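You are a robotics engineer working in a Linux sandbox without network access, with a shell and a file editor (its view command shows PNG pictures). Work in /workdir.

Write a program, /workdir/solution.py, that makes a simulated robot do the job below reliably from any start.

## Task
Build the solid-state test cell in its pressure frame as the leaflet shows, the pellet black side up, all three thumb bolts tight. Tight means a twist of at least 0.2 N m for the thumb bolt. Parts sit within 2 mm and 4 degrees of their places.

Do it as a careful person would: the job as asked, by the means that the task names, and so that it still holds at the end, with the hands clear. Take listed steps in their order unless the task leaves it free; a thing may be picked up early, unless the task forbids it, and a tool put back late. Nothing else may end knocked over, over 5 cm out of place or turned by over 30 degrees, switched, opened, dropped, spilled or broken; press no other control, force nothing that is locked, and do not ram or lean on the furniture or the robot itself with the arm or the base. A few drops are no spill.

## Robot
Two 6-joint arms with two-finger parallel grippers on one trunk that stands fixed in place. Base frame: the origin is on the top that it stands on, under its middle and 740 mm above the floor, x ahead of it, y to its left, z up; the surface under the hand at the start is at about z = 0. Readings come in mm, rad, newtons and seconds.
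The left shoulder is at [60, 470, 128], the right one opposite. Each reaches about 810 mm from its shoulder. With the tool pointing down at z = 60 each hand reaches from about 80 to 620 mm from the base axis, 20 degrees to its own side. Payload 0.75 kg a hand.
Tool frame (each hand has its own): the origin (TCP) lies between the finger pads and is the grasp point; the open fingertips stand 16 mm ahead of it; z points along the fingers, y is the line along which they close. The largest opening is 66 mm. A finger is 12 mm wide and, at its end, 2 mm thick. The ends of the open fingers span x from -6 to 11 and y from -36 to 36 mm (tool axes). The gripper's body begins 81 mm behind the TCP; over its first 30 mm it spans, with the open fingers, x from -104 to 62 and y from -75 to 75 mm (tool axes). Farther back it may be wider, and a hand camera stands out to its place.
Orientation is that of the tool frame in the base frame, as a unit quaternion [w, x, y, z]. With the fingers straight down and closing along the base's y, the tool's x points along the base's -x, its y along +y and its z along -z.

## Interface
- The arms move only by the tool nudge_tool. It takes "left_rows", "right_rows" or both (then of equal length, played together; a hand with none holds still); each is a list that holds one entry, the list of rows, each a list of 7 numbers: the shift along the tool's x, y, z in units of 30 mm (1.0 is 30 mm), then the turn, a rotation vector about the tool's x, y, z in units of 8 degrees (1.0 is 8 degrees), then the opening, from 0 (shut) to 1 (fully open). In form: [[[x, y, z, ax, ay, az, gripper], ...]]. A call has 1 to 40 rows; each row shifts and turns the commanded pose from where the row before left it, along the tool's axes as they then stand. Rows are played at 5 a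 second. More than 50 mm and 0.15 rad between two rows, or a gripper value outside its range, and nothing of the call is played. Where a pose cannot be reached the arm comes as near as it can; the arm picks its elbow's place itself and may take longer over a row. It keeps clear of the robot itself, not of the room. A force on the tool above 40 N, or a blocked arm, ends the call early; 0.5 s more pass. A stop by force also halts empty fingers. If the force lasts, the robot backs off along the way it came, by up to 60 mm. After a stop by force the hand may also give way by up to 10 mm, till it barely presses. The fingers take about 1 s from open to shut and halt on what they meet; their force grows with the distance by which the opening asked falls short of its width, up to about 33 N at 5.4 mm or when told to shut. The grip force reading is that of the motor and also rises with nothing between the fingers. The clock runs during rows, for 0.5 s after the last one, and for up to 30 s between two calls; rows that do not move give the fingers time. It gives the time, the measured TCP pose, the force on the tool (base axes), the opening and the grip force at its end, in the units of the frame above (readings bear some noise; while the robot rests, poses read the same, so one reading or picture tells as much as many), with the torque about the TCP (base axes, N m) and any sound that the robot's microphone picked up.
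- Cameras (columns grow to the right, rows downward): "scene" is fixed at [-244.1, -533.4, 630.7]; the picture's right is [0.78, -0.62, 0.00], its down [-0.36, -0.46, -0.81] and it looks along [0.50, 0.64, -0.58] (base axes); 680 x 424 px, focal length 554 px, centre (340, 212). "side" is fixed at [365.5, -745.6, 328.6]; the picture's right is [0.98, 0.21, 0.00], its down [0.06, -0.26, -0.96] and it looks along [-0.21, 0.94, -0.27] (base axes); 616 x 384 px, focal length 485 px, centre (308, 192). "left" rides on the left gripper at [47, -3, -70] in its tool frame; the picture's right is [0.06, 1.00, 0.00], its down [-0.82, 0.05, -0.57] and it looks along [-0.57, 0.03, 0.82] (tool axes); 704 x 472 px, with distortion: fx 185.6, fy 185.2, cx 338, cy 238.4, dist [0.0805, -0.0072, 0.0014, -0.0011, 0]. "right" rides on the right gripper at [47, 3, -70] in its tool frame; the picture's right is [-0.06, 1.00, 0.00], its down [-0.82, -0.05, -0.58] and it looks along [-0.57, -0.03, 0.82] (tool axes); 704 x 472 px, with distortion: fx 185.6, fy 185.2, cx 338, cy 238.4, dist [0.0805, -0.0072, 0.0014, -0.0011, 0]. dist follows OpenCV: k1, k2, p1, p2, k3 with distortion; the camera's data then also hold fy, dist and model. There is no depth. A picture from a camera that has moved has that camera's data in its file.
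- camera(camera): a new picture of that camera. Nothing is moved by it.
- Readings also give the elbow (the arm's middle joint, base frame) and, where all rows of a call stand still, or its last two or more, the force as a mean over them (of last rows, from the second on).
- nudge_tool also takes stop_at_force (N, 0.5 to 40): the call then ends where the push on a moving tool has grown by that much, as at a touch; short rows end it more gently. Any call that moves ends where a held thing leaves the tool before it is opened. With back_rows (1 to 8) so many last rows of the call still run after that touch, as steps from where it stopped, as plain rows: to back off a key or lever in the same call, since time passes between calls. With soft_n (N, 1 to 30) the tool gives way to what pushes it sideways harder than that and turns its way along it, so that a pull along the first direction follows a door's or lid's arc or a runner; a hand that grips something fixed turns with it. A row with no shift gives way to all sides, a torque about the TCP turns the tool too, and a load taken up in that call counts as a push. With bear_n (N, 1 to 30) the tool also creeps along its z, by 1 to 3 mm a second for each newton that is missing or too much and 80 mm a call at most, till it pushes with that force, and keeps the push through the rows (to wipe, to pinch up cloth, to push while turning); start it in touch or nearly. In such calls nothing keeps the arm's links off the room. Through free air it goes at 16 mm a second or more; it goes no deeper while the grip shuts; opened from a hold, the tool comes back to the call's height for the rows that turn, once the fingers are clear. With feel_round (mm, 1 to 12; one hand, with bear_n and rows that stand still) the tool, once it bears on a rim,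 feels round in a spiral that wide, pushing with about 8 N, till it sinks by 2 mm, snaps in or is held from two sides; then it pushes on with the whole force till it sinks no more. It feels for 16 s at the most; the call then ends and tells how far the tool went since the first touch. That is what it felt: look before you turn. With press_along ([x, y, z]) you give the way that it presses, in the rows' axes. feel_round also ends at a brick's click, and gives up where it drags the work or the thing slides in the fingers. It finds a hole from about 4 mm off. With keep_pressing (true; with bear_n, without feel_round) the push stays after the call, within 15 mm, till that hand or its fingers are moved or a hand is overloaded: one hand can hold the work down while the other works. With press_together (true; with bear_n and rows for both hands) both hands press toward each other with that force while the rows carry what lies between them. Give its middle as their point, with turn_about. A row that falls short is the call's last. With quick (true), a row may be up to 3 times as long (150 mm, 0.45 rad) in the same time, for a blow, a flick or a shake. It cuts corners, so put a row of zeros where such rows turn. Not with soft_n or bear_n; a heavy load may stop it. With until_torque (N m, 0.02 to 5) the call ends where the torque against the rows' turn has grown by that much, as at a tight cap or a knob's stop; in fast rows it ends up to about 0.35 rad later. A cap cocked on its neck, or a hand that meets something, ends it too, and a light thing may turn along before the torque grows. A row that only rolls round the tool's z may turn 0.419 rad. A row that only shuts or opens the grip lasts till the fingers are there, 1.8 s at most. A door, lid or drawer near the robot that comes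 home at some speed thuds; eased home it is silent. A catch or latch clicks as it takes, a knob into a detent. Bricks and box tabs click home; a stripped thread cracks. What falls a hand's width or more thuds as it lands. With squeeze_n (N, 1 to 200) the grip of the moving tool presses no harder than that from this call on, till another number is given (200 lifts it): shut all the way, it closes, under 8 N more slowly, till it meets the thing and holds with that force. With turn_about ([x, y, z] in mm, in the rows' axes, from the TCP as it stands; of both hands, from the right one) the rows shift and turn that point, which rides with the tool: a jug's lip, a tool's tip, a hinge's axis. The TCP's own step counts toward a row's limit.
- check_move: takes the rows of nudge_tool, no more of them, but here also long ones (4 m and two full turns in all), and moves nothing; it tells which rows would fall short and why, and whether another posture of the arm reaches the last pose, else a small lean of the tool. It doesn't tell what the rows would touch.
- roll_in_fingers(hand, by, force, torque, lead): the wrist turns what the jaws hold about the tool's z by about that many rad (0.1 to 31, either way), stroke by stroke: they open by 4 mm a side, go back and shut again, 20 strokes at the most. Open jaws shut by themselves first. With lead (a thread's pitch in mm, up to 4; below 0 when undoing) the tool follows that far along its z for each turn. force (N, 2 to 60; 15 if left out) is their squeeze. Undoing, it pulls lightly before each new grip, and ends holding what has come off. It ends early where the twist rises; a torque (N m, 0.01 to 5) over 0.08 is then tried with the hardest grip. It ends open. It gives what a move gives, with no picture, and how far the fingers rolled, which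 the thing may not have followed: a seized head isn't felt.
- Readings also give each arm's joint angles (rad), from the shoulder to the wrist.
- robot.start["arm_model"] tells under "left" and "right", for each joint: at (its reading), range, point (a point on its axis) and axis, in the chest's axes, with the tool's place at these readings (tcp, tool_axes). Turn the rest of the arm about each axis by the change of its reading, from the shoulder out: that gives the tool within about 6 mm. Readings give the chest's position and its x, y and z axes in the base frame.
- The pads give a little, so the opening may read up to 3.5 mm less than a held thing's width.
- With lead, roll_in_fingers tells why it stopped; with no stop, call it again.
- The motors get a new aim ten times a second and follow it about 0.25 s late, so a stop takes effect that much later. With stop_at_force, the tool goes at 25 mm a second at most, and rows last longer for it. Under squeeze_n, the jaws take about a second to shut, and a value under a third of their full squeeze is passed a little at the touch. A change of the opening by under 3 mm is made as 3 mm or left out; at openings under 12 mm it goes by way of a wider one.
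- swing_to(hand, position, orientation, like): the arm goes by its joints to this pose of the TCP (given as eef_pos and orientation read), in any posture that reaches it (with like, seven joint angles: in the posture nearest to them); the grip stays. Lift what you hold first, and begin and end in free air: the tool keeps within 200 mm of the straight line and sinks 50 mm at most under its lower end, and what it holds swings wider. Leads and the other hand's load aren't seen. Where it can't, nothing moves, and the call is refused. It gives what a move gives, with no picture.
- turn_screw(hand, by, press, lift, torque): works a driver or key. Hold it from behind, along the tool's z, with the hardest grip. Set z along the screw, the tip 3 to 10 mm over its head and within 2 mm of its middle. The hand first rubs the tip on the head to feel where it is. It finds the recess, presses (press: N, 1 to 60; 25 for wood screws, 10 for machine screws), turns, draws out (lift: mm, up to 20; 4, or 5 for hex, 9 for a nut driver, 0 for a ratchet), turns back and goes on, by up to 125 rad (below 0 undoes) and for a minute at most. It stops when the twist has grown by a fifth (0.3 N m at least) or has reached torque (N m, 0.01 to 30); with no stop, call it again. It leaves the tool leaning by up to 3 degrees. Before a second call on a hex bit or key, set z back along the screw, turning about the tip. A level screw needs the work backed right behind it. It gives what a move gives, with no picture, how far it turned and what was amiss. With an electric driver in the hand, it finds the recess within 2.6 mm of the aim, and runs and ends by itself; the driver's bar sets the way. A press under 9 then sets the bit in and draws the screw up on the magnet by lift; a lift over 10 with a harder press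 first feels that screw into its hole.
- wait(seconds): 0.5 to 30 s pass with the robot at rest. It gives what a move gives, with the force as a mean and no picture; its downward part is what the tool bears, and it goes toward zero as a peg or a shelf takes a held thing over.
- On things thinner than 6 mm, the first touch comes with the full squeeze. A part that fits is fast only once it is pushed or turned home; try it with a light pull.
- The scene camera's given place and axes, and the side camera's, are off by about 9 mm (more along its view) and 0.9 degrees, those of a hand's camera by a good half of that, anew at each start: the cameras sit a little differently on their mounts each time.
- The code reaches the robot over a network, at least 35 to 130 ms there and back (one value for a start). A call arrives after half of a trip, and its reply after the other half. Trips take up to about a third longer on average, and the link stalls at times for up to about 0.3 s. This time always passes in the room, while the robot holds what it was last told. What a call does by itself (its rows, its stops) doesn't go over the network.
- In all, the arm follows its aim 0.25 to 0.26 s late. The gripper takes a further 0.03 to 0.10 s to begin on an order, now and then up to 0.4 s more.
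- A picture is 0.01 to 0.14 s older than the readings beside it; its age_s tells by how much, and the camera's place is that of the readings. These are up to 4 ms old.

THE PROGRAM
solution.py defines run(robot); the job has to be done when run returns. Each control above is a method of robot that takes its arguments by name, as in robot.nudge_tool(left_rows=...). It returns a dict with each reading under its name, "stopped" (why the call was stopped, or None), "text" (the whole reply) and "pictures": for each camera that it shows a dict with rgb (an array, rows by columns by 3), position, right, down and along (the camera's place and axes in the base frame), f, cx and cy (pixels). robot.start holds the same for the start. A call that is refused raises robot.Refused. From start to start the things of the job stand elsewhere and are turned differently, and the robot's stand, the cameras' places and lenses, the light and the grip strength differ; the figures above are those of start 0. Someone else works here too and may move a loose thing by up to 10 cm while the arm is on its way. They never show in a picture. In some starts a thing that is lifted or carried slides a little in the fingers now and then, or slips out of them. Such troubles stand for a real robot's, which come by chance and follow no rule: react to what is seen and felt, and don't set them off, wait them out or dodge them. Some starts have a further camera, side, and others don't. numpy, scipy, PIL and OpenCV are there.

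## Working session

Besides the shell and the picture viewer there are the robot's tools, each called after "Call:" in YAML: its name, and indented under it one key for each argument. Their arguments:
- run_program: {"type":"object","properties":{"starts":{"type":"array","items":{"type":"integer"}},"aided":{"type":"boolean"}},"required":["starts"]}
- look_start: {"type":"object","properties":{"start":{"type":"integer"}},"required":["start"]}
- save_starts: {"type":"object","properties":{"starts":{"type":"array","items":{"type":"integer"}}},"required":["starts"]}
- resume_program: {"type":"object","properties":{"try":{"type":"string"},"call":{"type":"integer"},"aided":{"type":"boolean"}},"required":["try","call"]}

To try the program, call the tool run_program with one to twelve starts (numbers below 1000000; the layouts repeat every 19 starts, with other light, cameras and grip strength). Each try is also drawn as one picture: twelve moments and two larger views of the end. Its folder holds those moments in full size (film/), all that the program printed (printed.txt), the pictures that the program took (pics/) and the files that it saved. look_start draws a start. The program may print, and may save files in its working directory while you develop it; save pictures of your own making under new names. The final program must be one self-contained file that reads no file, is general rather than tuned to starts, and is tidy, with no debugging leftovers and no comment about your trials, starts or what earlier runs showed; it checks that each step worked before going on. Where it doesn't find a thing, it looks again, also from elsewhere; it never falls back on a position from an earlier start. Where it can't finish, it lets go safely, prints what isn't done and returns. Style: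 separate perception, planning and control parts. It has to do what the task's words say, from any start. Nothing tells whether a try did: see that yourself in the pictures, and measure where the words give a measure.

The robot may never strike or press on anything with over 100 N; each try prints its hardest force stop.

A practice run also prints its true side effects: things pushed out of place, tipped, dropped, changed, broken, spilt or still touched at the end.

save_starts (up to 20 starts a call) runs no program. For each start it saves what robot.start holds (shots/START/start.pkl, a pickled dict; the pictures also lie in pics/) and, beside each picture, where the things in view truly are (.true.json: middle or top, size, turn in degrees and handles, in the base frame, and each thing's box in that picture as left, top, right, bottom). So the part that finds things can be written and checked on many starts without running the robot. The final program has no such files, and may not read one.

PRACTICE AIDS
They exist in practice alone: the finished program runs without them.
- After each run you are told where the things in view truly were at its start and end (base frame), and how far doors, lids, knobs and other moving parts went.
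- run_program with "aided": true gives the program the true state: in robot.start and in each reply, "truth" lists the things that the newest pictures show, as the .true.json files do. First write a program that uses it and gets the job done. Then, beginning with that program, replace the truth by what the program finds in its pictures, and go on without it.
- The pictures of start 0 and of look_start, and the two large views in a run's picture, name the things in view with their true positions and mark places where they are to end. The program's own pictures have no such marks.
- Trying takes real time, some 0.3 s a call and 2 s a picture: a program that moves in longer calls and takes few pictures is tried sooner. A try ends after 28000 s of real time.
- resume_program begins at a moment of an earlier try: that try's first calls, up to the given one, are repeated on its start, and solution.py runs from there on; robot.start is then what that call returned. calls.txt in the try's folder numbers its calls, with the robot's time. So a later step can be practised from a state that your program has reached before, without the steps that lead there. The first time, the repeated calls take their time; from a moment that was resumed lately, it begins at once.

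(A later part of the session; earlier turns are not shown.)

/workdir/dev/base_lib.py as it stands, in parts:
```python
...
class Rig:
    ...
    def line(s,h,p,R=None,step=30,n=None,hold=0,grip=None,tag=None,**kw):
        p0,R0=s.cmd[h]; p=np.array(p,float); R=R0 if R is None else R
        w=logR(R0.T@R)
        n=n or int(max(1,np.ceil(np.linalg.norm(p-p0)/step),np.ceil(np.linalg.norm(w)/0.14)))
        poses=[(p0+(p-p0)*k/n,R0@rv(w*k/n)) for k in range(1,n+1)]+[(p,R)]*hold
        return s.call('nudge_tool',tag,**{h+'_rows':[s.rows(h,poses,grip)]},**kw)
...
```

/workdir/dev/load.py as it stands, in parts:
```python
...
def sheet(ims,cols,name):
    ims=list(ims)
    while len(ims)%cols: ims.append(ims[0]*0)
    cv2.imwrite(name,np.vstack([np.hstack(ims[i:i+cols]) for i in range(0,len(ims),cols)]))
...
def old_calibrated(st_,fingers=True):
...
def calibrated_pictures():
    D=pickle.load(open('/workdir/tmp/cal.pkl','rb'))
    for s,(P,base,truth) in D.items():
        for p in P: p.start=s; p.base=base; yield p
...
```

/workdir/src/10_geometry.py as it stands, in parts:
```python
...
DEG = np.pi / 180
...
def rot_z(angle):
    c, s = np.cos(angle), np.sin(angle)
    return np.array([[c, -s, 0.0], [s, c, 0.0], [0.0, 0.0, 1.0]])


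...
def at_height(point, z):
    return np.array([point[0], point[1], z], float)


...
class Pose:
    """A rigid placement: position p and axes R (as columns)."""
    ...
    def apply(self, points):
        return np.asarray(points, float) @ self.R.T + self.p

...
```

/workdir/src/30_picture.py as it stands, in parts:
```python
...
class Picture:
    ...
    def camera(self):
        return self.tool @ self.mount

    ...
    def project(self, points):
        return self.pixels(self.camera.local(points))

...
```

```bash
cd /workdir; cat dev/load.py dev/e12.py dev/truth.py; cat dev/an20.py | head -80
```

```text
import glob,pickle,sys
for f in sorted(glob.glob('/workdir/src/*.py')): exec(compile(open(f).read(),f,'exec'))
np.set_printoptions(linewidth=220,suppress=True,precision=2)
def old_pictures(run):
    """pictures of the early data runs with nominal poses"""
    L=pickle.load(open(f'/workdir/runs/{run}/log.pkl','rb')); st=L[0]['r']; last=st; out=[]
    K={h:Kinematics(st['arm_model'][h],np.array([0,0,128.])) for h in('left','right')}
    rd=lambda r,h:np.array(r[h+'_joint angles'])[JOINTS]*K[h].signs
    M={h:Pose(st[h+'_eef_pos'],Rotation.from_quat(np.roll(st[h+'_orientation'],-1)).as_matrix()).inverse()@camera_pose(st['pictures'][h]) for h in K}
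    for e in L:
        if 'left_eef_pos' in e['r']: last=e['r']
        if e['call']=='camera' and e['kw']['camera'] in K:
            h=e['kw']['camera']; a=rd(last,h)
            p=Picture(e['r']['pictures'][h],a,K[h].forward(a),M[h],last[h+'_opening']); p.h=h; p.tag=e['tag']; p.truth=e['r'].get('truth'); out.append(p)
    return out,K,M,st
def sheet(ims,cols,name):
    ims=list(ims)
    while len(ims)%cols: ims.append(ims[0]*0)
    cv2.imwrite(name,np.vstack([np.hstack(ims[i:i+cols]) for i in range(0,len(ims),cols)]))
def crop(pic,pts,size=300,half=None,extra=(),centre=None):
    uv=pic.project(pts); c=(uv.min(0)+uv.max(0))/2 if centre is None else centre; half=half or np.ptp(uv,axis=0).max()/2+8; k=size/(2*half)
    A=np.array([[k,0,size/2-k*c[0]],[0,k,size/2-k*c[1]]]); im=cv2.warpAffine(np.ascontiguousarray(pic.rgb[:,:,::-1]),A,(size,size),flags=cv2.INTER_CUBIC)
    for col,P in[((0,0,255),pts)]+list(extra):
        if len(P):
            for u in pic.project(P)@A[:,:2].T+A[:,2]: cv2.circle(im,(int(u[0]*4),int(u[1]*4)),4,col,-1,cv2.LINE_AA,2)
    return im

def old_calibrated(st_,fingers=True):
    P,K,M,st=old_pictures(f'011_start{st_}'); C={h:Calibration(K[h],M[h]) for h in K}
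    t=[t for t in st['truth'] if t['name']=='pressure frame base'][0]; base=Pose(at_height(t['centre'],0),rot_z(t['yaw']*DEG))
    def update():
        for p in P: p.tool=C[p.h].tool(p.angles); p.mount=C[p.h].mount; p.mask_fingers()
    if fingers:
        for h in K:
            for p in [p for p in P if p.h==h and p.tag=='survey'][:2]:
                f=find_fingertips(p)
                if f.support>.6: C[h].note_fingers(p,f)
        base=calibrate(list(C.values()),base)
    update()
    for search,doubt in((35,[15]*3+[.05]*3),(4,[3]*3+[.02]*3)):
        for h in K: C[h].base_sightings=[]
        for p in P:
            f=fit_pose(p,BASE,base,doubt,search); p.basefit=f
            if f.support*f.points>(100 if search>10 else 70) and f.support>.75: C[p.h].note_base(p,f)
        base=calibrate(list(C.values()),base); update()
    return P,C,base,st
def calibrated_pictures():
    D=pickle.load(open('/workdir/tmp/cal.pkl','rb'))
    for s,(P,base,truth) in D.items():
        for p in P: p.start=s; p.base=base; yield p
def revive(p):
    q=Picture(dict(rgb=p.rgb,f=p.focal[0],fy=p.focal[1],cx=p.centre[0],cy=p.centre[1],dist=p.distortion),p.angles,p.tool,p.mount,p.opening); q.mask_fingers()
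    for k in('tag','truth','h','start','base'): setattr(q,k,getattr(p,k,None))
    return q
import pickle
def run(robot):
    st=robot.start; log=[]
    K={h:Kinematics(st['arm_model'][h],np.array(st['chest position'])) for h in('left','right')}
    rd=lambda r,h:np.array(r[h+'_joint angles'])[JOINTS]*K[h].signs
    cmd={}
    def swing(h,a):
        T=K[h].forward(a); q=Rotation.from_matrix(T.R).as_quat()
        r=robot.swing_to(hand=h,position=T.p.tolist(),orientation=[q[3],q[0],q[1],q[2]],like=np.insert(a*K[h].signs,2,0).tolist()); cmd[h]=a.copy(); return r
    def play(paths,tag):
        kw={}
        for h,path in paths.items():
            rows=[]; T=K[h].forward(cmd[h])
            for a in path:
                U=K[h].forward(a); D=T.inverse()@U; rows.append(np.r_[D.p/30,rotation_vector(D.R)/(8*DEG),1].tolist()); T=U
            cmd[h]=path[-1].copy(); kw[h+'_rows']=[rows]
        r=robot.nudge_tool(**kw)
        if 'out of reach' in r['text'] or r['stopped']: print('SHORT',tag)
        log.append(dict(tag=tag,t=r['time_s'],cmd={h:cmd[h].copy() for h in K},a={h:rd(r,h) for h in K},p={h:r[h+'_eef_pos'] for h in K},F={h:r[h+'_force']+r[h+'_moment'] for h in K}))
    for h,sg in(('left',-1),('right',1)):
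        az=-sg*30*DEG
        swing(h,K[h].inverse(Pose(at_height(K[h].shoulder+450*heading(az),170),tool_axes(az,0))))
    def step(d,n,hold,tag): play({h:[cmd[h]+d*TICK*min(1,(i+1)/n) for i in range(n+hold)] for h in K},tag)
    one=np.ones(6)
    base={h:cmd[h].copy() for h in K}; E=np.eye(6)
    def sw(h,a,tag):
        r=swing(h,a); log.append(dict(tag=tag,t=r['time_s'],cmd={h:cmd[h].copy() for h in K},a={h:rd(r,h) for h in K})); return r
    h='left'
    for j in range(6):
        sw(h,base[h]+np.array([0,-12,-6.4,0,0,0])*TICK*0,'out')
        for k in range(20): sw(h,cmd[h]+E[j]*TICK*(1 if j else -1),'j%d'%j)
    for k in range(14): sw(h,cmd[h]+E[4]*TICK*3,'j4b')
    for k in range(20): sw(h,K[h].inverse(K[h].forward(cmd[h]).shifted([0,0,-1])),'z')
    for k in range(20): sw(h,K[h].inverse(K[h].forward(cmd[h]).shifted(heading(cmd[h][0])*.5)),'r')
    pickle.dump((log,{h:st['arm_model'][h] for h in K}),open('log.pkl','wb'))
import json,numpy as np
def truth(s):
    seen={}
    for c in ['scene','side','left','right']:
        try: t=json.load(open(f'/workdir/shots/{s}/pics/000_{c}.true.json'))
        except FileNotFoundError: continue
        for th in t['things']: seen[(th['name'],tuple(th['centre']))]=th
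    T={}
    for (n,c),th in sorted(seen.items()): T.setdefault(n,[]).append(th)
    return T
exec(open('dev/load.py').read())
SH={'white insulator cup':([(0,20,0,10),(16.5,20,10,14)],[(20,14),(16.7,14),(20,0),(16.3,10)],[(20,0,14)],0),
'steel piston':([(0,16,0,14),(0,6.5,14,38)],[(16,14),(6.5,38),(16,0),(6.5,14)],[(6.5,14,38),(16,0,14)],0),
'cell body':([(7,20,0,6),(7,15,6,35),(11.5,15,35,38)],[(15,38),(11.5,38),(7,35),(20,6),(20,0),(15,6)],[(15,6,38)],0),
'steel jacket':([(16,20,0,24)],[(20,24),(16,24),(20,0),(16,0)],[(20,0,24)],0),
'brass piston':([(0,6.5,0,10),(0,16,10,24)],[(16,24),(16,10),(6.5,0)],[(16,10,24)],0),
'black insulator cap':([(0,20,0,14)],[(20,14),(20,0)],[(20,0,14)],0),
'cell pellet':([(0,6.5,0,6)],[(6.5,6),(6.5,0)],[],22),
'seal ring':([(7,11,0,4)],[(11,3.5),(7,3.5),(11,.5)],[],22),
'spacer sleeve':([(3.5,7,0,91)],[(7,91),(3.7,91)],[(7,25,91)],8),
'thumb bolt':([(0,3,0,109),(0,13,109,119)],[(13,119),(13,109)],[(3,40,109)],3.5)}
ALL=list(calibrated_pictures()); ims=[]
for name in sys.argv[1].split(','):
    name=[n for n in SH if name in n][0]; tubes,rims,fl,z0=SH[name]; V=[]
    for p in ALL:
        for t in p.truth or []:
            if t['name']==name and np.linalg.norm(p.camera.p-t['centre'])<(260 if 'jack' in name else 185):
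                q=revive(p); S=Turned(tubes,rims,fl); f=fit_pose(q,S,Pose(at_height(t['centre'],z0)),[5,5,.6,1e-4,1e-4,1e-4],8)
                if f.points>.8*len(S.outline(f.pose.local(q.camera.p))[0]) and f.support>.4: V.append((q,f.pose.p,t))
    V=V[:24]; g=np.array(rims,float); x=np.zeros(g.size+len(fl)+3*len(V)); pr=np.r_[np.full(g.size+len(fl),2.),np.tile([3,3,.5],len(V))]
    def pts(x,i):
        G=g+x[:g.size].reshape(-1,2); o=V[i][1]+x[g.size+len(fl)+3*i:][:3]; eye=V[i][0].camera.p-V[i][1]; cs=[]
        for k,(r,z) in enumerate(g):
            X,T=circle(r,z,spacing=r/6); vis=~Turned(tubes,rims[:1]).hides(X,eye,.7) if 0 else VIS[i][k]
            X=X*[G[k,0]/r,G[k,0]/r,0]+[0,0,G[k,1]]; cs.append((X[vis]+o,T[vis]))
        for k,(r,lo,hi) in enumerate(fl):
            X,T=FL[i][k]; s=(r+x[g.size+k])/r; cs.append((X*[s,s,1]+o,T))
        return cs
    VIS=[];FL=[]
    for q,o,t in V:
        eye=q.camera.p-o; VIS.append([~S.hides(circle(r,z,spacing=r/6)[0],eye,.7)&q.shows(q.project(circle(r,z,spacing=r/6)[0]+o)) for r,z in g])
        F=[]
        for f_ in fl:
            S2=Turned(tubes,[(1,-500)],[f_]); X,T=S2.outline(eye); m=X[:,2]>-1; m&=q.shows(q.project(X+o)); F.append((X[m],T[m]))
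        FL.append(F)
    for reach in(4,3,2,2):
        obs=[]
        for i,(q,o,t) in enumerate(V):
            uv,n=q.normals(*joined(pts(x,i))); of,w=q.nearest_edges(uv,n,reach); obs.append((uv+n*of[:,None],n,w))
        def res(x): return np.concatenate([((V[i][0].project(joined(pts(x,i))[0])-e)*n).sum(1)*w/.4 for i,(e,n,w) in enumerate(obs)]+[x/pr])
        x=least_squares(res,x,x_scale=pr,loss='cauchy',max_nfev=4).x
    r=res(x)[:-len(x)]*.4; lab=np.concatenate([np.concatenate([np.full(len(c[0]),k) for k,c in enumerate(pts(x,i))]) for i in range(len(V))]); w=np.concatenate([o[2] for o in obs])
    print(name,len(V),(g+x[:g.size].reshape(-1,2)).round(2).tolist(),[round(f_[0]+x[g.size+k],2) for k,f_ in enumerate(fl)],'worth',[w[lab==k].mean().round(2) for k in range(lab.max()+1) if (lab==k).any()],'rms',[np.sqrt((r[lab==k]**2).mean()).round(2) for k in range(lab.max()+1) if (lab==k).any()])
    err=np.array([V[i][1]+x[g.size+len(fl)+3*i:][:3]-at_height(V[i][2]['centre'],z0) for i in range(len(V))]); print('   pos err mean',err.mean(0),'sd',err.std(0))
    for i in np.linspace(0,len(V)-1,6).astype(int): ims.append(crop(V[i][0],joined(pts(x,i))[0],260))
sheet(ims,6,sys.argv[2])
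```

View /workdir/start0/pics/000_scene.png

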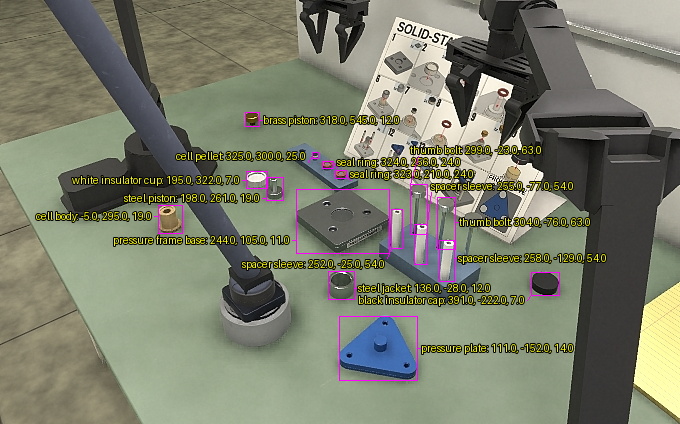

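View /workdir/tmp/lay0.png

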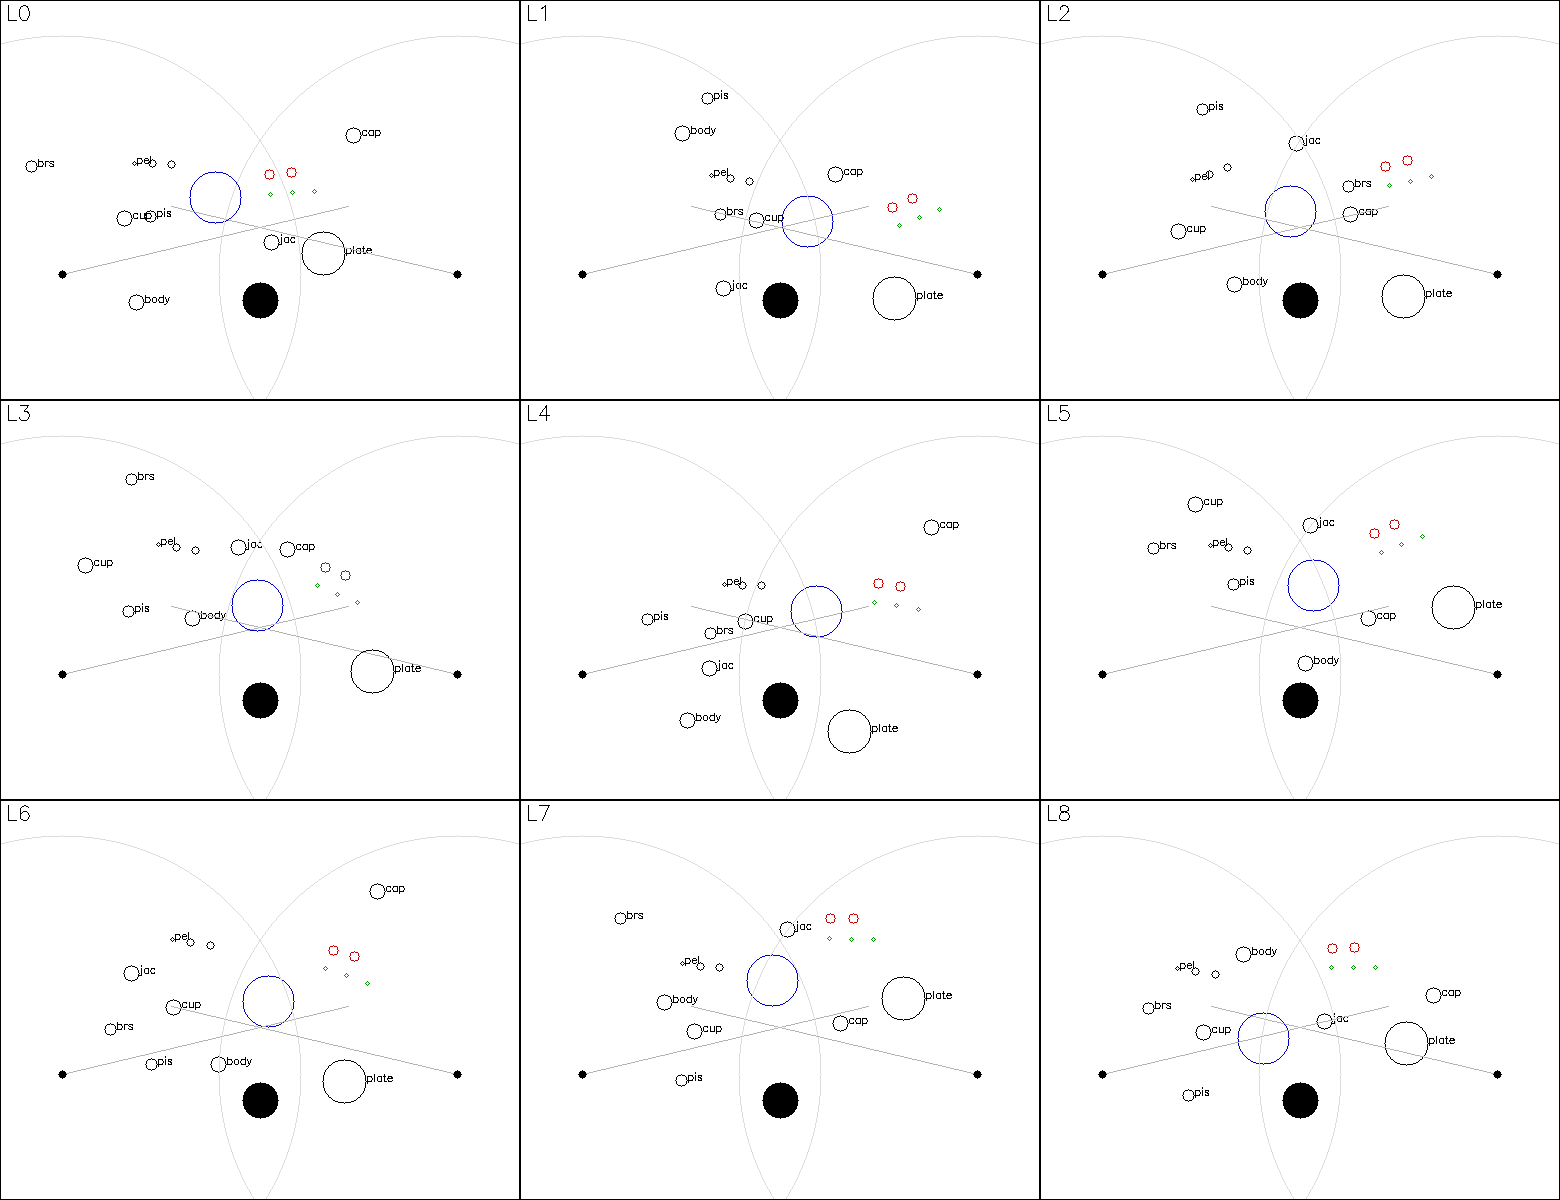

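```bash
cd /workdir; for r in 003_start0 004_start0 005_start0 012_start0; do echo == $r; head -c 2500 runs/$r/printed.txt; done; python3 -c "
import pickle
s=pickle.load(open('shots/0/start.pkl','rb'))
print(s.keys()); m=s['arm_model']['left']
for k in m: print(k,m[k])"
```

```text
== 003_start0
[501. 250. 258.] time_s: 3.4
left_eef_pos: [501.3, 252.7, 254.4]
left_orientation: [0.375, -0.004, 0.927, 0.005]
left_force: [-0.5, -0.1, 1.1]
left_moment: [0.0, 0.05, -0.02]
left_opening: 66.1
left_finger_force: 0.1
left_joint angles: [0.628, 0.052, 0.0, 1.607, -0.56, 0.908, 0.855]
left_elbow: [121.0, 426.0, 425.0]
right_eef_pos: [250.9, -348.7, 276.7]
right_orientation: [-0.006, -0.002, 1.0, -0.004]
right_force: [1.1, 0.5, 1.8]
right_moment: [-0.01, 0.02, -0.01]
right_opening: 66.1
right_finger_force: 0.1
right_joint angles: [0.567, -0.415, 0.0, 1.819, 0.0, 1.754, 0.562]
right_elbow: [3.9, -506.1, 427.1]
chest position: [0.0, 0.1, 128.0]
chest axes: [[1.0, 0.0, 0.0], [0.0, 1.0, 0.0], [0.0, 0.0, 1.0]]
taken
[501. 170. 258.] time_s: 4.5
left_eef_pos: [498.8, 171.7, 245.4]
left_orientation: [0.369, 0.005, 0.929, 0.009]
left_force: [-2.3, 2.6, -1.1]
left_moment: [0.01, 0.03, -0.01]
left_opening: 66.1
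left_finger_force: 0.1
left_joint angles: [0.784, 0.23, 0.0, 1.395, -0.613, 1.03, 0.962]
left_elbow: [149.0, 380.9, 406.8]
right_eef_pos: [250.8, -348.8, 276.6]
right_orientation: [-0.006, -0.002, 1.0, -0.004]
right_force: [1.4, 1.2, 0.4]
right_moment: [-0.03, -0.02, -0.01]
right_opening: 66.1
right_finger_force: 0.1
right_joint angles: [0.567, -0.415, 0.0, 1.82, 0.0, 1.754, 0.562]
right_elbow: [3.9, -506.1, 427.1]
chest position: [0.0, 0.1, 128.0]
chest axes: [[1.0, 0.0, 0.0], [0.0, 1.0, 0.0], [0.0, 0.0, 1.0]]
taken
[501.  90. 258.] time_s: 5.8
left_eef_pos: [499.6, 91.7, 245.2]
left_orientation: [0.371, 0.005, 0.928, 0.008]
left_force: [-2.1, 4.2, -1.5]
left_moment: [-0.01, 0.01, -0.05]
left_opening: 66.1
left_finger_force: 0.1
left_joint angles: [0.901, 0.459, 0.0, 1.047, -0.63, 1.19, 0.993]
left_elbow: [176.1, 323.9, 370.0]
right_eef_pos: [250.7, -348.9, 276.5]
right_orientation: [-0.006, -0.002, 1.0, -0.004]
right_force: [1.4, 0.6, 1.2]
right_moment: [-0.03, 0.04, -0.04]
right_opening: 66.1
right_finger_force: 0.0
right_joint angles: [0.565, -0.415, 0.0, 1.82, 0.0, 1.754, 0.562]
right_elbow: [3.9, -506.1, 427.1]
chest position: [0.0, 0.1, 128.0]
chest axes: [[1.0, 0.0, 0.0], [0.0, 1.0, 0.0], [0.0, 0.0, 1.0]]
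taken
[464.  90. 186.] time_s: 7.0
left_eef_pos: [465.5, 90.4, 165.9]
left_orientation: [0.37, 0.002, 0.929, 0.015]
left_force: [2.3, -3.5, -0.2]
left_moment: [0.03, 0.02, 0.05]
left_opening: 66.1
left_finger_force: 0.1
left_joint angles: [0.962, 0.419, 0.0, 1.377, -0.747, 1.018, 1.255]
left_elbow: [160.9, 325.1, 378.1]
right_eef_pos: [250.7, -349.0, 27== 004_start0
dict_keys(['stopped', 'text', 'time_s', 'left_eef_pos', 'left_orientation', 'left_force', 'left_moment', 'left_opening', 'left_finger_force', 'left_joint angles', 'left_elbow', 'right_eef_pos', 'right_orientation', 'right_force', 'right_moment', 'right_opening', 'right_finger_force', 'right_joint angles', 'right_elbow', 'chest position', 'chest axes', 'pictures']) time_s: 3.1
left_eef_pos: [244.0, 105.6, 128.0]
left_orientation: [-0.003, 0.495, 0.869, 0.003]
left_force: [-0.8, -0.5, 0.8]
left_moment: [0.0, 0.04, 0.01]
left_opening: 66.1
left_finger_force: 0.1
left_joint angles: [1.105, 0.211, 0.0, 1.634, -0.002, 1.306, 0.066]
left_elbow: [114.0, 362.0, 409.0]
right_eef_pos: [251.0, -348.8, 276.6]
right_orientation: [-0.008, -0.257, 0.966, -0.002]
right_force: [1.2, 1.2, 1.4]
right_moment: [-0.04, -0.02, -0.01]
right_opening: 66.1
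right_finger_force: 0.1
right_joint angles: [0.565, -0.415, 0.0, 1.819, 0.0, 1.754, 0.044]
right_elbow: [4.1, -505.9, 426.9]
chest position: [0.0, 0.1, 128.0]
chest axes: [[1.0, 0.0, 0.0], [0.0, 1.0, 0.0], [0.0, 0.0, 1.0]]
[244.1, 105.6, 127.7] 3.9 [] 0.6371200084686279
[244.1, 105.7, 127.5] 4.7 [] 0.7019948959350586
[243.8, 105.5, 127.4] 5.5 [] 0.6573247909545898
time_s: 5.5
left_eef_pos: [243.8, 105.5, 127.4]
left_orientation: [-0.003, 0.496, 0.868, 0.004]
left_force: [-0.5, -0.2, 1.1]
left_mean force: [0.39, -0.35, 0.88]
left_moment: [0.04, 0.02, 0.02]
left_opening: 66.1
left_finger_force: 0.1
left_joint angles: [1.105, 0.213, 0.0, 1.635, -0.002, 1.306, 0.066]
left_elbow: [115.1, 362.0, 409.0]
right_eef_pos: [250.9, -349.0, 276.4]
right_orientation: [-0.008, -0.257, 0.966, -0.002]
right_force: [1.0, 1.8, 0.8]
right_mean force: [0.67, 1.14, 1.62]
right_moment: [-0.04, -0.03, -0.04]
right_opening: 66.1
right_finger_force: 0.0
right_joint angles: [0.565, -0.415, 0.0, 1.82, 0.0, 1.754, 0.044]
right_elbow: [4.1, -505.9, 426.9]
left joints allow a turn about the tool's z of: [2.967, -2.967]
chest position: [0.0, 0.1, 128.0]
chest axes: [[1.0, 0.0, 0.0], [0.0, 1.0, 0.0], [0.0, 0.0, 1.0]]
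[243.3, 105.9, 126.2] 11.0 4.175167560577393
[243.5, 106.1, 125.3] 16.6 3.888014078140259
[243.2, 106.5, 124.8] 22.1 4.027395725250244
0 2 [-0.8  1.5 -5.3] [-0.1, 0.3, 0.9] [1.103, 0.215, 0.0, 1.641, 0.0, 1.302, 0.054] 1.2
0 4 [ 0.8  2.2 -6. ] [-0.3, 1.2, -0.1] [1.1, 0.216, 0.0, 1.641, 0.0, 1.302, 0.051] 0.81
0 6 [ 1.4  2.8 -6.9] [-1.6, 2.6, -1.1] [1.098, 0.218, 0.0, 1.639, 0.0, 1.302, 0.047] 0.62
0 8 [ 3.2  2.9 -7.4] [-2.2, 2.3, -0.5] [1.093, 0.222, == 005_start0
<class 'list'> {'name': 'pressure frame base', 'centre': [244.0, 105.0, 11.0], 'size': [124.0, 124.0, 21.0], 'yaw': 1.0, 'tilt': 0, 'foot_top_z': [0.0, 21.0]}
== 012_start0
1 66.1 0.1
0.75 50.0 0.1
0.5 32.9 0.1
0.25 16.0 0.0
0 0.0 26.3
1 66.1 0.0
0.75 50.0 0.0
0.5 32.9 0.0
0.25 16.9 0.1
0 0.0 25.6
dict_keys(['stopped', 'text', 'time_s', 'left_eef_pos', 'left_orientation', 'left_force', 'left_moment', 'left_opening', 'left_finger_force', 'left_joint angles', 'left_elbow', 'right_eef_pos', 'right_orientation', 'right_force', 'right_moment', 'right_opening', 'right_finger_force', 'right_joint angles', 'right_elbow', 'chest position', 'chest axes', 'pictures', 'arm_model'])
at [0.58713, 0.00367, 0.0, 1.48475, 0.00035, 1.67499, 0.58521]
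range [[-3.05433, 3.05433], [-1.81514, 1.22173], [0.0, 0.0], [0.03491, 3.10669], [-3.05433, 3.05433], [-1.8326, 2.19911], [-3.05433, 3.05433]]
point [[60.0, 470.0, -48.0], [60.0, 470.0, 0.0], [60.0, 470.0, 0.0], [110.5, 436.4, 299.8], [276.4, 326.0, 316.3], [359.4, 270.8, 324.5], [357.5, 272.0, 219.8]]
axis [[0.0, 0.0, -1.0], [0.5539, 0.8326, 0.0], [0.0, 0.0, 0.0], [0.5539, 0.8326, 0.0], [-0.8297, 0.5521, -0.0823], [0.554, 0.8325, -0.0004], [0.0184, -0.0117, 0.9998]]
slides [False, False, False, False, False, False, False]
tcp [355.8, 273.1, 124.8]
tool_axes [[-0.9998, 0.001, 0.0176], [0.0012, 0.9999, 0.0117], [-0.0176, 0.0117, -0.9998]]
```

View /workdir/tmp/lay1.png

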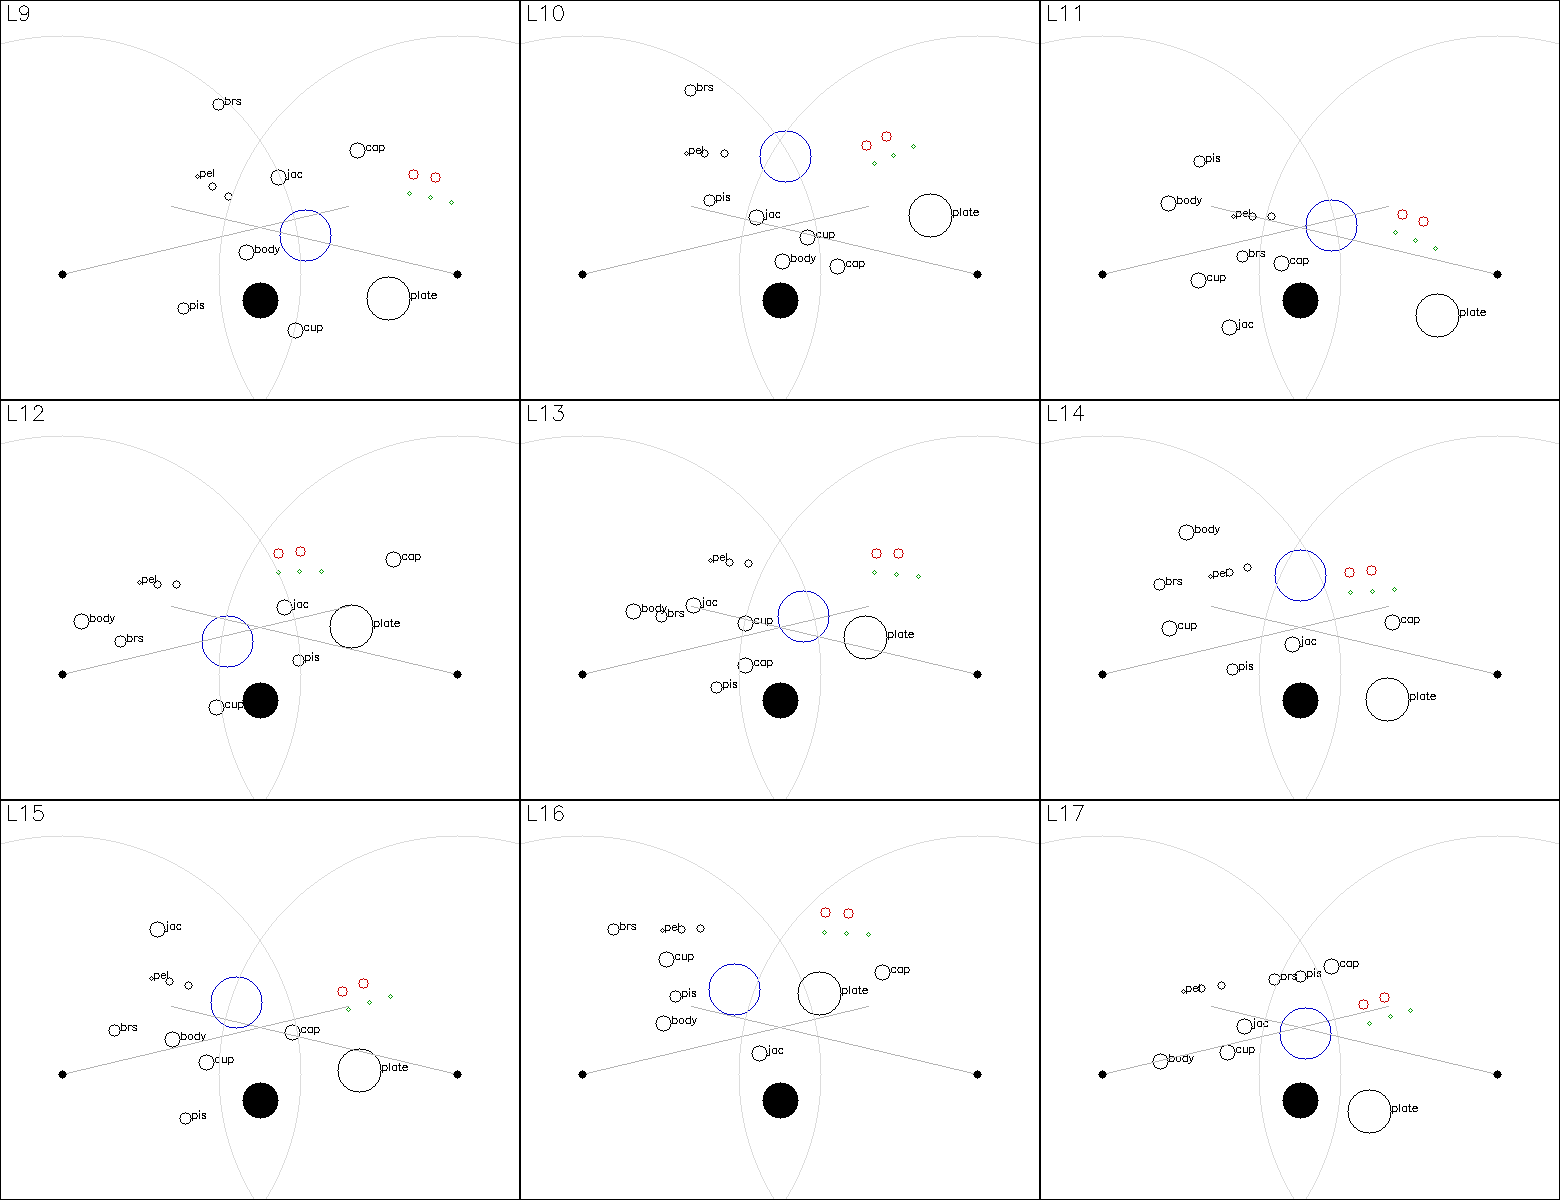

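```bash
cd /workdir; for e in e4 e5 e6; do echo "== $e"; cat dev/$e.py | head -60; done; for r in 006_start0 007_start0 008_start4 010_start4; do echo == $r; head -c 1800 runs/$r/printed.txt; done
```

```text
== e4
@guarded
def run(robot,g):
    park={'left':[250,420,280,0,0],'right':[250,-420,280,0,0]}
    for h in park: g.jump(h,park[h])
    for h,sg in (('left',-1),('right',1)):
      for rad,z in ((200,20),(300,20),(300,170),(400,60)):
        for a in (70,76,80,90,100,115,130,-76,-90):
            p=np.r_[SH[h]+rad*np.array([np.cos(np.radians(a)),sg*np.sin(np.radians(a))]),z]
            R=down(sg*a)
            p0,R0=g.cmd[h]
            row=[float(x) for x in np.r_[R0.T@(p-p0)/30,logR(R0.T@R)/np.radians(8),1]]
            try:
                r=robot.check_move(**{h+'_rows':[[row]]}); t=r['text']
            except robot.Refused as e: t='REF '+str(e)
            print(h,rad,z,a,p.round(),t[:330].replace('\n',' | '))
    print(r.keys())
== e5
@guarded
def run(robot,g):
    park={'left':[250,420,280,0,0],'right':[250,-420,280,0,0]}
    for h in park: g.jump(h,park[h])
    h='left';sg=-1
    def sw(p,R,like=None):
        try:
            kw=dict(like=like) if like else {}
            r=robot.swing_to(hand=h,position=[float(a) for a in p],orientation=quat(R),**kw); print('  OK',r[h+'_joint angles'],r[h+'_eef_pos'],r['stopped']); g.jump(h,park[h])
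        except robot.Refused as e: print('  REF',e)
    print('far'); sw([1200,400,200],down(0))
    print('mast'); sw([-30,0,100],down(0))
    for a in (85,100,115,130,150,170):
        p=np.r_[SH[h]+300*np.array([np.cos(np.radians(a)),sg*np.sin(np.radians(a))]),200]
        print(a,p.round()); sw(p,down(sg*a))
    k=g.kin[h]
    def chk(qs):
        p0,R0=g.cmd[h]; rows=[]
        for q in qs:
            p,R=k.fk(np.array(q))
            rows.append([float(x) for x in np.r_[R0.T@(p-p0)/30,logR(R0.T@R)/np.radians(8),1]]); p0,R0=p,R
        return robot.check_move(**{h+'_rows':[rows]})['text'][:260]
    for q1,q2,q4 in ((-1.2,1.2,1.5),(-0.6,0.6,1.2),(0.0,0.3,1.2),(0.6,0.3,1.2),(1.0,0.2,1.0),(-1.6,2.2,1.5)):
        q0=g.q(h); qa=np.array([0.5,q1,q2,0,q4,0])
        qs=[q0+(qa-q0)*t for t in np.linspace(0.1,1,10)]+[[a,q1,q2,0,q4,0] for a in np.arange(1.0,2.4,0.05)]
        try: print(q1,q2,chk(qs))
        except robot.Refused as e: print('REF',e)
== e6
@guarded
def run(robot,g):
    h='right'
    g.jump('left',[250,420,280,0,0])
    c=robot.start['pictures']['side']; o=np.array(c['position']); a=np.array(c['along'])
    p=o+a*330+[0,0,-60]
    yaw=np.degrees(np.arctan2(a[1],a[0]))-90
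    g.jump(h,np.r_[p,yaw-nat(h,p),0]); g.call('camera','side0',camera='side')
    g.go(h,np.r_[p,yaw-nat(h,p)-90,0]); g.call('camera','side90',camera='side')
    for op in (1,.75,.5,.25,0):
        g.go(h,g.st[h],grip=op,hold=5); g.call('camera','op',camera=h); print(op,g.last['right_opening'],g.last['right_finger_force'])
    g.call('camera','side90c',camera='side')
    g.go(h,np.r_[p,yaw-nat(h,p),0]); g.call('camera','side0c',camera='side')
    h='left'
    for op in (1,.75,.5,.25,0):
        g.go(h,g.st[h],grip=op,hold=5); g.call('camera','op',camera=h); print(op,g.last['left_opening'],g.last['left_finger_force'])
== 006_start0
Traceback (most recent call last):
  File "solution.py", line 111, in run
    g.go(h,s,w,v)
    ~~~~^^^^^^^^^
  File "solution.py", line 85, in go
    r=s.call('nudge_tool',tag,**{h+'_rows':[s.rows(h,poses[k:k+40],grip)]},**kw)
  File "solution.py", line 43, in call
    r=getattr(s.robot,name)(**kw)
Refused: row 2 steps farther than a row can; nothing moved
== 007_start0
SHORT None 0.007, -0.129, 0.992, -0.004]
right_force: [0.2, 0.2, 0.7]
right_moment: [0.0, 0.03, 0.01]
right_opening: 66.1
right_finger_force: 0.1
right_joint angles: [0.265, -0.511, 0.0, 1.89, -0.005, 1.78, 0.005]
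right_elbow: [-32.0, -495.1, 418.9]
left joints allow a turn about the tool's z of: [2.967, -2.967]
chest position: [0.0, 0.1, 128.0]
chest axes: [[1.0, 0.0, 0.0], [0.0, 1.0, 0.0], [0.0, 0.0, 1.0]]
Traceback (most recent call last):
  File "solution.py", line 95, in run
    try: body(robot,g)
         ~~~~^^^^^^^^^
  File "solution.py", line 120, in run
    g.go(h,s,w,v)
    ~~~~^^^^^^^^^
  File "solution.py", line 89, in go
    print('SHORT',r['stopped'],r['text'][-400:]); s.jump(h,s.st[h]); break
                                                  ~~~~~~^^^^^^^^^^^
  File "solution.py", line 74, in jump
    v=np.array(v,float); s.st[h]=v; return s.swing(h,v[:3],s.R(h,v))
                                           ~~~~~~~^^^^^^^^^^^^^^^^^^
  File "solution.py", line 52, in swing
    return s.call('swing_to',tag,hand=h,position=[float(a) for a in p],orientation=quat(R),like=[float(a) for a in np.insert(q,2,0)])
           ~~~~~~^^^^^^^^^^^^^^^^^^^^^^^^^^^^^^^^^^^^^^^^^^^^^^^^^^^^^^^^^^^^^^^^^^^^^^^^^^^^^^^^^^^^^^^^^^^^^^^^^^^^^^^^^^^^^^^^^^^^
  File "solution.py", line 43, in call
    r=getattr(s.robot,name)(**kw)
Refused: it found no way there; nothing moved
== 008_start4
left 200 20 70 [128. 282.  20.] every row is in reach
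left 200 20 76 [108. 276.  20.] every row is in reach
left 200 20 80 [ 95. 273.  20.] left hand would fall short: row 1 (row 1: the arm would meet the robot's body; short by 21.0 mm and 0.07 rad; no clear posture reaches the last pose from here; it does with the tool turned by [-0.052, 0.262, 0.0] rad about the base axes)
left 200 20 90 [ 60. 270.  20.] left hand would fall short: row 1 (row 1: the arm would meet the robot's body; short by 75.0 mm and 0.262 rad; no clear posture reaches the last pose from here; it does with the tool turned by [0.0, 0.262, 0.0] rad about the base axes)
left 200 20 100 [ 25. 273.  20.] left hand would fall short: row 1 (row 1: the arm would meet the robot's body; short by 117.0 mm and 0.471 rad; no clear posture reaches the last pose from here; it does with the tool turned by [0.087, 0.524, 0.0] rad about the base axes)
left 200 20 115 [-25. 289.  20.] left hand would fall short: row 1 (row 1: the arm would meet the robot's body; short by 167.0 mm and 0.716 rad; no clear posture reaches the last pose from here)
left 200 20 130 [-69. 317.  20.] left hand would fall short: row 1 (row 1: the arm would meet the robot's body; short by 203.0 mm and 0.96 rad; no clear posture reaches the last pose from here)
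left 200 20 -76 [108. 664.  20.] left hand would fall short: row 1 (row 1: the arm would meet the robot's body; short by 61.0 mm and 0.244 rad; no clear posture reaches the last pose from here; it does with the tool turned by [0.07, 0.262, 0.0] rad about the base axes)
left 200 20 -90 [ 60. 670.  20.] left hand would fall short: row 1 (row 1: the arm would meet the robot's body; short by 123.0 mm and 0.541 rad; no clear posture reaches the last pose from here; it does with the tool turned== 010_start4
far
  REF it found no way there; nothing moved
mast
  REF it found no way there; nothing moved
85 [ 86. 171. 200.]
  REF it found no way there; nothing moved
100 [  8. 175. 200.]
  REF it found no way there; nothing moved
115 [-67. 198. 200.]
  REF it found no way there; nothing moved
130 [-133.  240.  200.]
  REF it found no way there; nothing moved
150 [-200.  320.  200.]
  REF it found no way there; nothing moved
170 [-235.  418.  200.]
  REF it found no way there; nothing moved
-1.2 1.2 left hand would fall short: row 19, 20, 21, 22, 23, 24, 25, 26, 27, 28, 29, 30, 31, 32, 33, 34, 35, 36, 37, 38 (row 19: the arm would meet the robot's body; short by 4.0 mm and 0.07 rad; no clear posture reaches the last pose from here)
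-0.6 0.6 left hand would fall short: row 19, 20, 21, 22, 23, 24, 25, 26, 27, 28, 29, 30, 31, 32, 33, 34, 35, 36, 37, 38 (row 19: the arm would meet the robot's body; short by 4.0 mm and 0.07 rad; no clear posture reaches the last pose from here; it does with the tool t
0.0 0.3 left hand would fall short: row 19, 20, 21, 22, 23, 24, 25, 26, 27, 28, 29, 30, 31, 32, 33, 34, 35, 36, 37, 38 (row 19: the arm would meet the robot's body; short by 20.0 mm and 0.052 rad; no clear posture reaches the last pose from here; it does with the tool
0.6 0.3 left hand would fall short: row 18, 19, 20, 21, 22, 23, 24, 25, 26, 27, 28, 29, 30, 31, 32, 33, 34, 35, 36, 37, 38 (row 18: the arm would meet the robot's body; short by 5.0 mm and 0.0 rad; no clear posture reaches the last pose from here)
1.0 0.2 left hand would fall short: row 10, 18, 19, 20, 21, 22, 23, 24, 25, 26, 27, 28, 29, 30, 31, 32, 33, 34, 35, 36, 37, 38 (row 10: the arm is stretched; short by 12.0 mm and 0.017 rad; no clear posture reaches the last pose from here)
-1.6 2.2 left hand would fall short: row
```

```bash
cd /workdir; cat > dev/an21.py <<'E'
exec(open('dev/load.py').read())
for s in (0,5,7,10,14,16):
    P,C,base,st=old_calibrated(s)
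    for h in C: print(s,h,'off',(C[h].values[:6]/DEG).round(1),'flex',(C[h].values[6:10]/DEG).round(2),'mount',C[h].values[10:13].round(1),(C[h].values[13:]/DEG).round(1),len(C[h].base_sightings))
    print([ (p.h[0],p.tag) for p in P][:60] if s==5 else '')
K=C['left'].kinematics; print(K.upper,K.fore,K.hand,K.low/DEG,K.high/DEG)
E
time python3 dev/an21.py; cat dev/e8.py | head -70
```

```text
0 left off [ 0.4 -0.   0.1 -1.5 -0.1 -2.8] flex [-0.   -0.12 -0.11  0.06] mount [ 6.   1.3 -1.1] [-0.4 -0.5 -0.1] 19
0 right off [-0.5 -0.7  0.9  1.9 -0.6 -1. ] flex [0.11 0.02 0.64 0.28] mount [ 1.4 -0.7  5.3] [0.  0.1 0.1] 5

5 left off [-0.2  0.3 -0.4  1.4 -0.5  0.3] flex [-0.02  0.   -0.46  0.06] mount [ 4.8 -6.6 -2.5] [ 0.3 -0.4  0.4] 12
5 right off [ 0.7  0.3  0.1 -0.9 -2.5 -0.2] flex [ 0.01 -0.16  0.24  0.14] mount [ 2.2 -0.2  2.1] [-0.   0.4  0.2] 21
[('l', 'steel piston'), ('l', 'steel piston'), ('l', 'steel piston'), ('l', 'brass piston'), ('l', 'brass piston'), ('l', 'brass piston'), ('l', 'cell pellet'), ('l', 'cell pellet'), ('l', 'cell pellet'), ('l', 'seal ring'), ('l', 'seal ring'), ('l', 'seal ring'), ('l', 'base'), ('l', 'base'), ('l', 'base'), ('l', 'base'), ('l', 'base'), ('l', 'base'), ('l', 'base'), ('l', 'survey'), ('l', 'survey'), ('l', 'survey'), ('l', 'survey'), ('r', 'pressure plate'), ('r', 'pressure plate'), ('r', 'pressure plate'), ('r', 'black insulator cap'), ('r', 'black insulator cap'), ('r', 'black insulator cap'), ('r', 'spacer sleeve'), ('r', 'spacer sleeve'), ('r', 'spacer sleeve'), ('r', 'thumb bolt'), ('r', 'thumb bolt'), ('r', 'thumb bolt'), ('r', 'base'), ('r', 'base'), ('r', 'base'), ('r', 'base'), ('r', 'base'), ('r', 'base'), ('r', 'base'), ('r', 'base'), ('r', 'base'), ('r', 'base'), ('r', 'survey'), ('r', 'survey'), ('r', 'survey'), ('r',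 'survey')]
7 left off [-0.1  0.3 -0.5  0.1 -0.1 -4.4] flex [-0.02  0.02 -0.44  0.04] mount [ 0.3 -0.6 -0.6] [0.3 0.6 0.2] 14
7 right off [ 0.8  0.5 -0.6 -2.3 -0.1  1.5] flex [ 0.    0.04 -0.24  0.15] mount [ 3.4  6.  -5.5] [ 0.4  0.5 -0.1] 15

10 left off [-0.2  0.1 -0.   1.6  1.4 -1.9] flex [-0.02 -0.07 -0.41 -0.13] mount [ 2.  -2.  -4.4] [ 0.4  0.1 -0.2] 12
10 right off [ 2.2  0.4 -0.6 -5.  -0.1 -2.1] flex [-0.07 -0.04 -0.4   0.06] mount [1.5 5.7 6.5] [-0.4 -0.1  0.1] 18

14 left off [-1.5  0.3 -0.7  3.6 -0.6 -1.8] flex [-0.04 -0.07 -0.13 -0.13] mount [-1.8  7.2 -1.2] [-0.   0.4 -0.2] 18
14 right off [-0.3  0.7 -1.1 -0.2  1.4  0.5] flex [-0.04  0.03 -0.36  0.51] mount [ 3.7 -3.4 -5.8] [0.4 0.3 0.2] 18

16 left off [-0.4 -0.2  0.5  0.1 -2.3  3.7] flex [ 0.    0.02 -0.    0.15] mount [-4.6 -4.   8.6] [-0.2 -0.2  0.3] 17
16 right off [-0.9 -0.1 -0.2  1.3  0.8 -2.6] flex [ 0.01  0.06  0.55 -0.02] mount [ 0.5 -2.2 -8.3] [ 0.1 -0.  -0. ] 6

[ 59.55   0.   300.02] 299.9844329294438 199.74526277236214 [ -76. -104.    2. -175. -105. -175.] [ 64.  70. 178. 175. 126. 175.]
import pickle
def run(robot):
    st=robot.start; log=[]
    K={h:Kinematics(st['arm_model'][h],np.array(st['chest position'])) for h in('left','right')}
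    rd=lambda r,h:np.array(r[h+'_joint angles'])[JOINTS]*K[h].signs
    cmd={}
    def swing(h,a):
        T=K[h].forward(a); q=Rotation.from_matrix(T.R).as_quat()
        r=robot.swing_to(hand=h,position=T.p.tolist(),orientation=[q[3],q[0],q[1],q[2]],like=np.insert(a*K[h].signs,2,0).tolist()); cmd[h]=a.copy(); return r
    def play(paths,tag):
        kw={}
        for h,path in paths.items():
            rows=[]; T=K[h].forward(cmd[h])
            for a in path:
                U=K[h].forward(a); D=T.inverse()@U; rows.append(np.r_[D.p/30,rotation_vector(D.R)/(8*DEG),1].tolist()); T=U
            cmd[h]=path[-1].copy(); kw[h+'_rows']=[rows]
        r=robot.nudge_tool(**kw)
        if 'out of reach' in r['text'] or r['stopped']: print('SHORT',tag)
        log.append(dict(tag=tag,t=r['time_s'],cmd={h:cmd[h].copy() for h in K},a={h:rd(r,h) for h in K},p={h:r[h+'_eef_pos'] for h in K},F={h:r[h+'_force'] for h in K}))
    for h,sg in(('left',-1),('right',1)):
        az=-sg*30*DEG
        swing(h,K[h].inverse(Pose(at_height(K[h].shoulder+450*heading(az),170),tool_axes(az,0))))
    def step(d,n,hold,tag): play({h:[cmd[h]+d*TICK*min(1,(i+1)/n) for i in range(n+hold)] for h in K},tag)
    one=np.ones(6)
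    step(one*30,4,1,'big')
    for i in range(24): step(one*.5,1,0,'up')
    step(one*-30,4,1,'big')
    for i in range(12): step(one*-1,1,0,'down')
    for j in (0,4,3,1):
        e=np.eye(6)[j]
        for i in range(14): step(e*1,1,0,'j%d'%j)
    pickle.dump((log,{h:st['arm_model'][h] for h in K}),open('log.pkl','wb'))
real	0m33.011s
user	0m33.396s
sys	0m0.817s
```

```bash
cd /workdir; cat > dev/an22.py <<'E'
exec(open('dev/load.py').read())
ALL=list(calibrated_pictures())
def ortho(p,c,z,yaw,half,size=400):
    g=(np.arange(size)+.5)/size*2*half-half; X,Y=np.meshgrid(g,-g)
    P=Pose(at_height(c,z),rot_z(yaw)).apply(np.stack([X,Y,0*X],-1).reshape(-1,3))
    uv=p.project(P).reshape(size,size,2).astype(np.float32)
    im=cv2.remap(np.ascontiguousarray(p.rgb[:,:,::-1]),uv,None,cv2.INTER_CUBIC)
    for k in range(-int(half//10),int(half//10)+1):
        u=int((k*10+half)/2/half*size); cv2.line(im,(u,0),(u,6 if k%5 else 14),(0,0,255)); cv2.line(im,(0,u),(6 if k%5 else 14,u),(0,0,255))
    return im
ims=[]
for p in ALL:
    if p.tag=='pressure plate' and p.start in(5,7):
        t=[t for t in p.truth if t['name']==p.tag][0]; print(t,p.camera.p); ims.append(ortho(p,t['centre'],12,t['yaw']*DEG,70))
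ims=ims[:4]
n=0
for p in ALL:
    if p.tag=='base' and p.start==5 and np.linalg.norm(p.camera.p-p.base.p)<200 and n<4:
        n+=1; ims.append(ortho(p,p.base.p,21,p.base.yaw,70))
sheet(ims,4,'tmp/a.png')
E
python3 dev/an22.py
```

```text
{'name': 'pressure plate', 'centre': [220.0, -365.0, 14.0], 'size': [106.0, 96.0, 28.0], 'yaw': 133.0, 'tilt': 0, 'foot_top_z': [0.0, 28.0]} [ 176.38 -346.43  124.95]
{'name': 'pressure plate', 'centre': [220.0, -365.0, 14.0], 'size': [106.0, 96.0, 28.0], 'yaw': 133.0, 'tilt': 0, 'foot_top_z': [0.0, 28.0]} [ 150.68 -429.7   110.22]
{'name': 'pressure plate', 'centre': [220.0, -365.0, 14.0], 'size': [106.0, 96.0, 28.0], 'yaw': 133.0, 'tilt': 0, 'foot_top_z': [0.0, 28.0]} [ 224.62 -389.71  123.27]
{'name': 'pressure plate', 'centre': [241.0, -295.0, 14.0], 'size': [106.0, 96.0, 28.0], 'yaw': 20.0, 'tilt': 0, 'foot_top_z': [0.0, 28.0]} [ 194.79 -281.23  172.73]
{'name': 'pressure plate', 'centre': [241.0, -295.0, 14.0], 'size': [106.0, 96.0, 28.0], 'yaw': 20.0, 'tilt': 0, 'foot_top_z': [0.0, 28.0]} [ 174.4  -372.03  157.45]
{'name': 'pressure plate', 'centre': [241.0, -295.0, 14.0], 'size': [106.0, 96.0, 28.0], 'yaw': 20.0, 'tilt': 0, 'foot_top_z': [0.0, 28.0]} [ 244.14 -322.17  174.05]
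```

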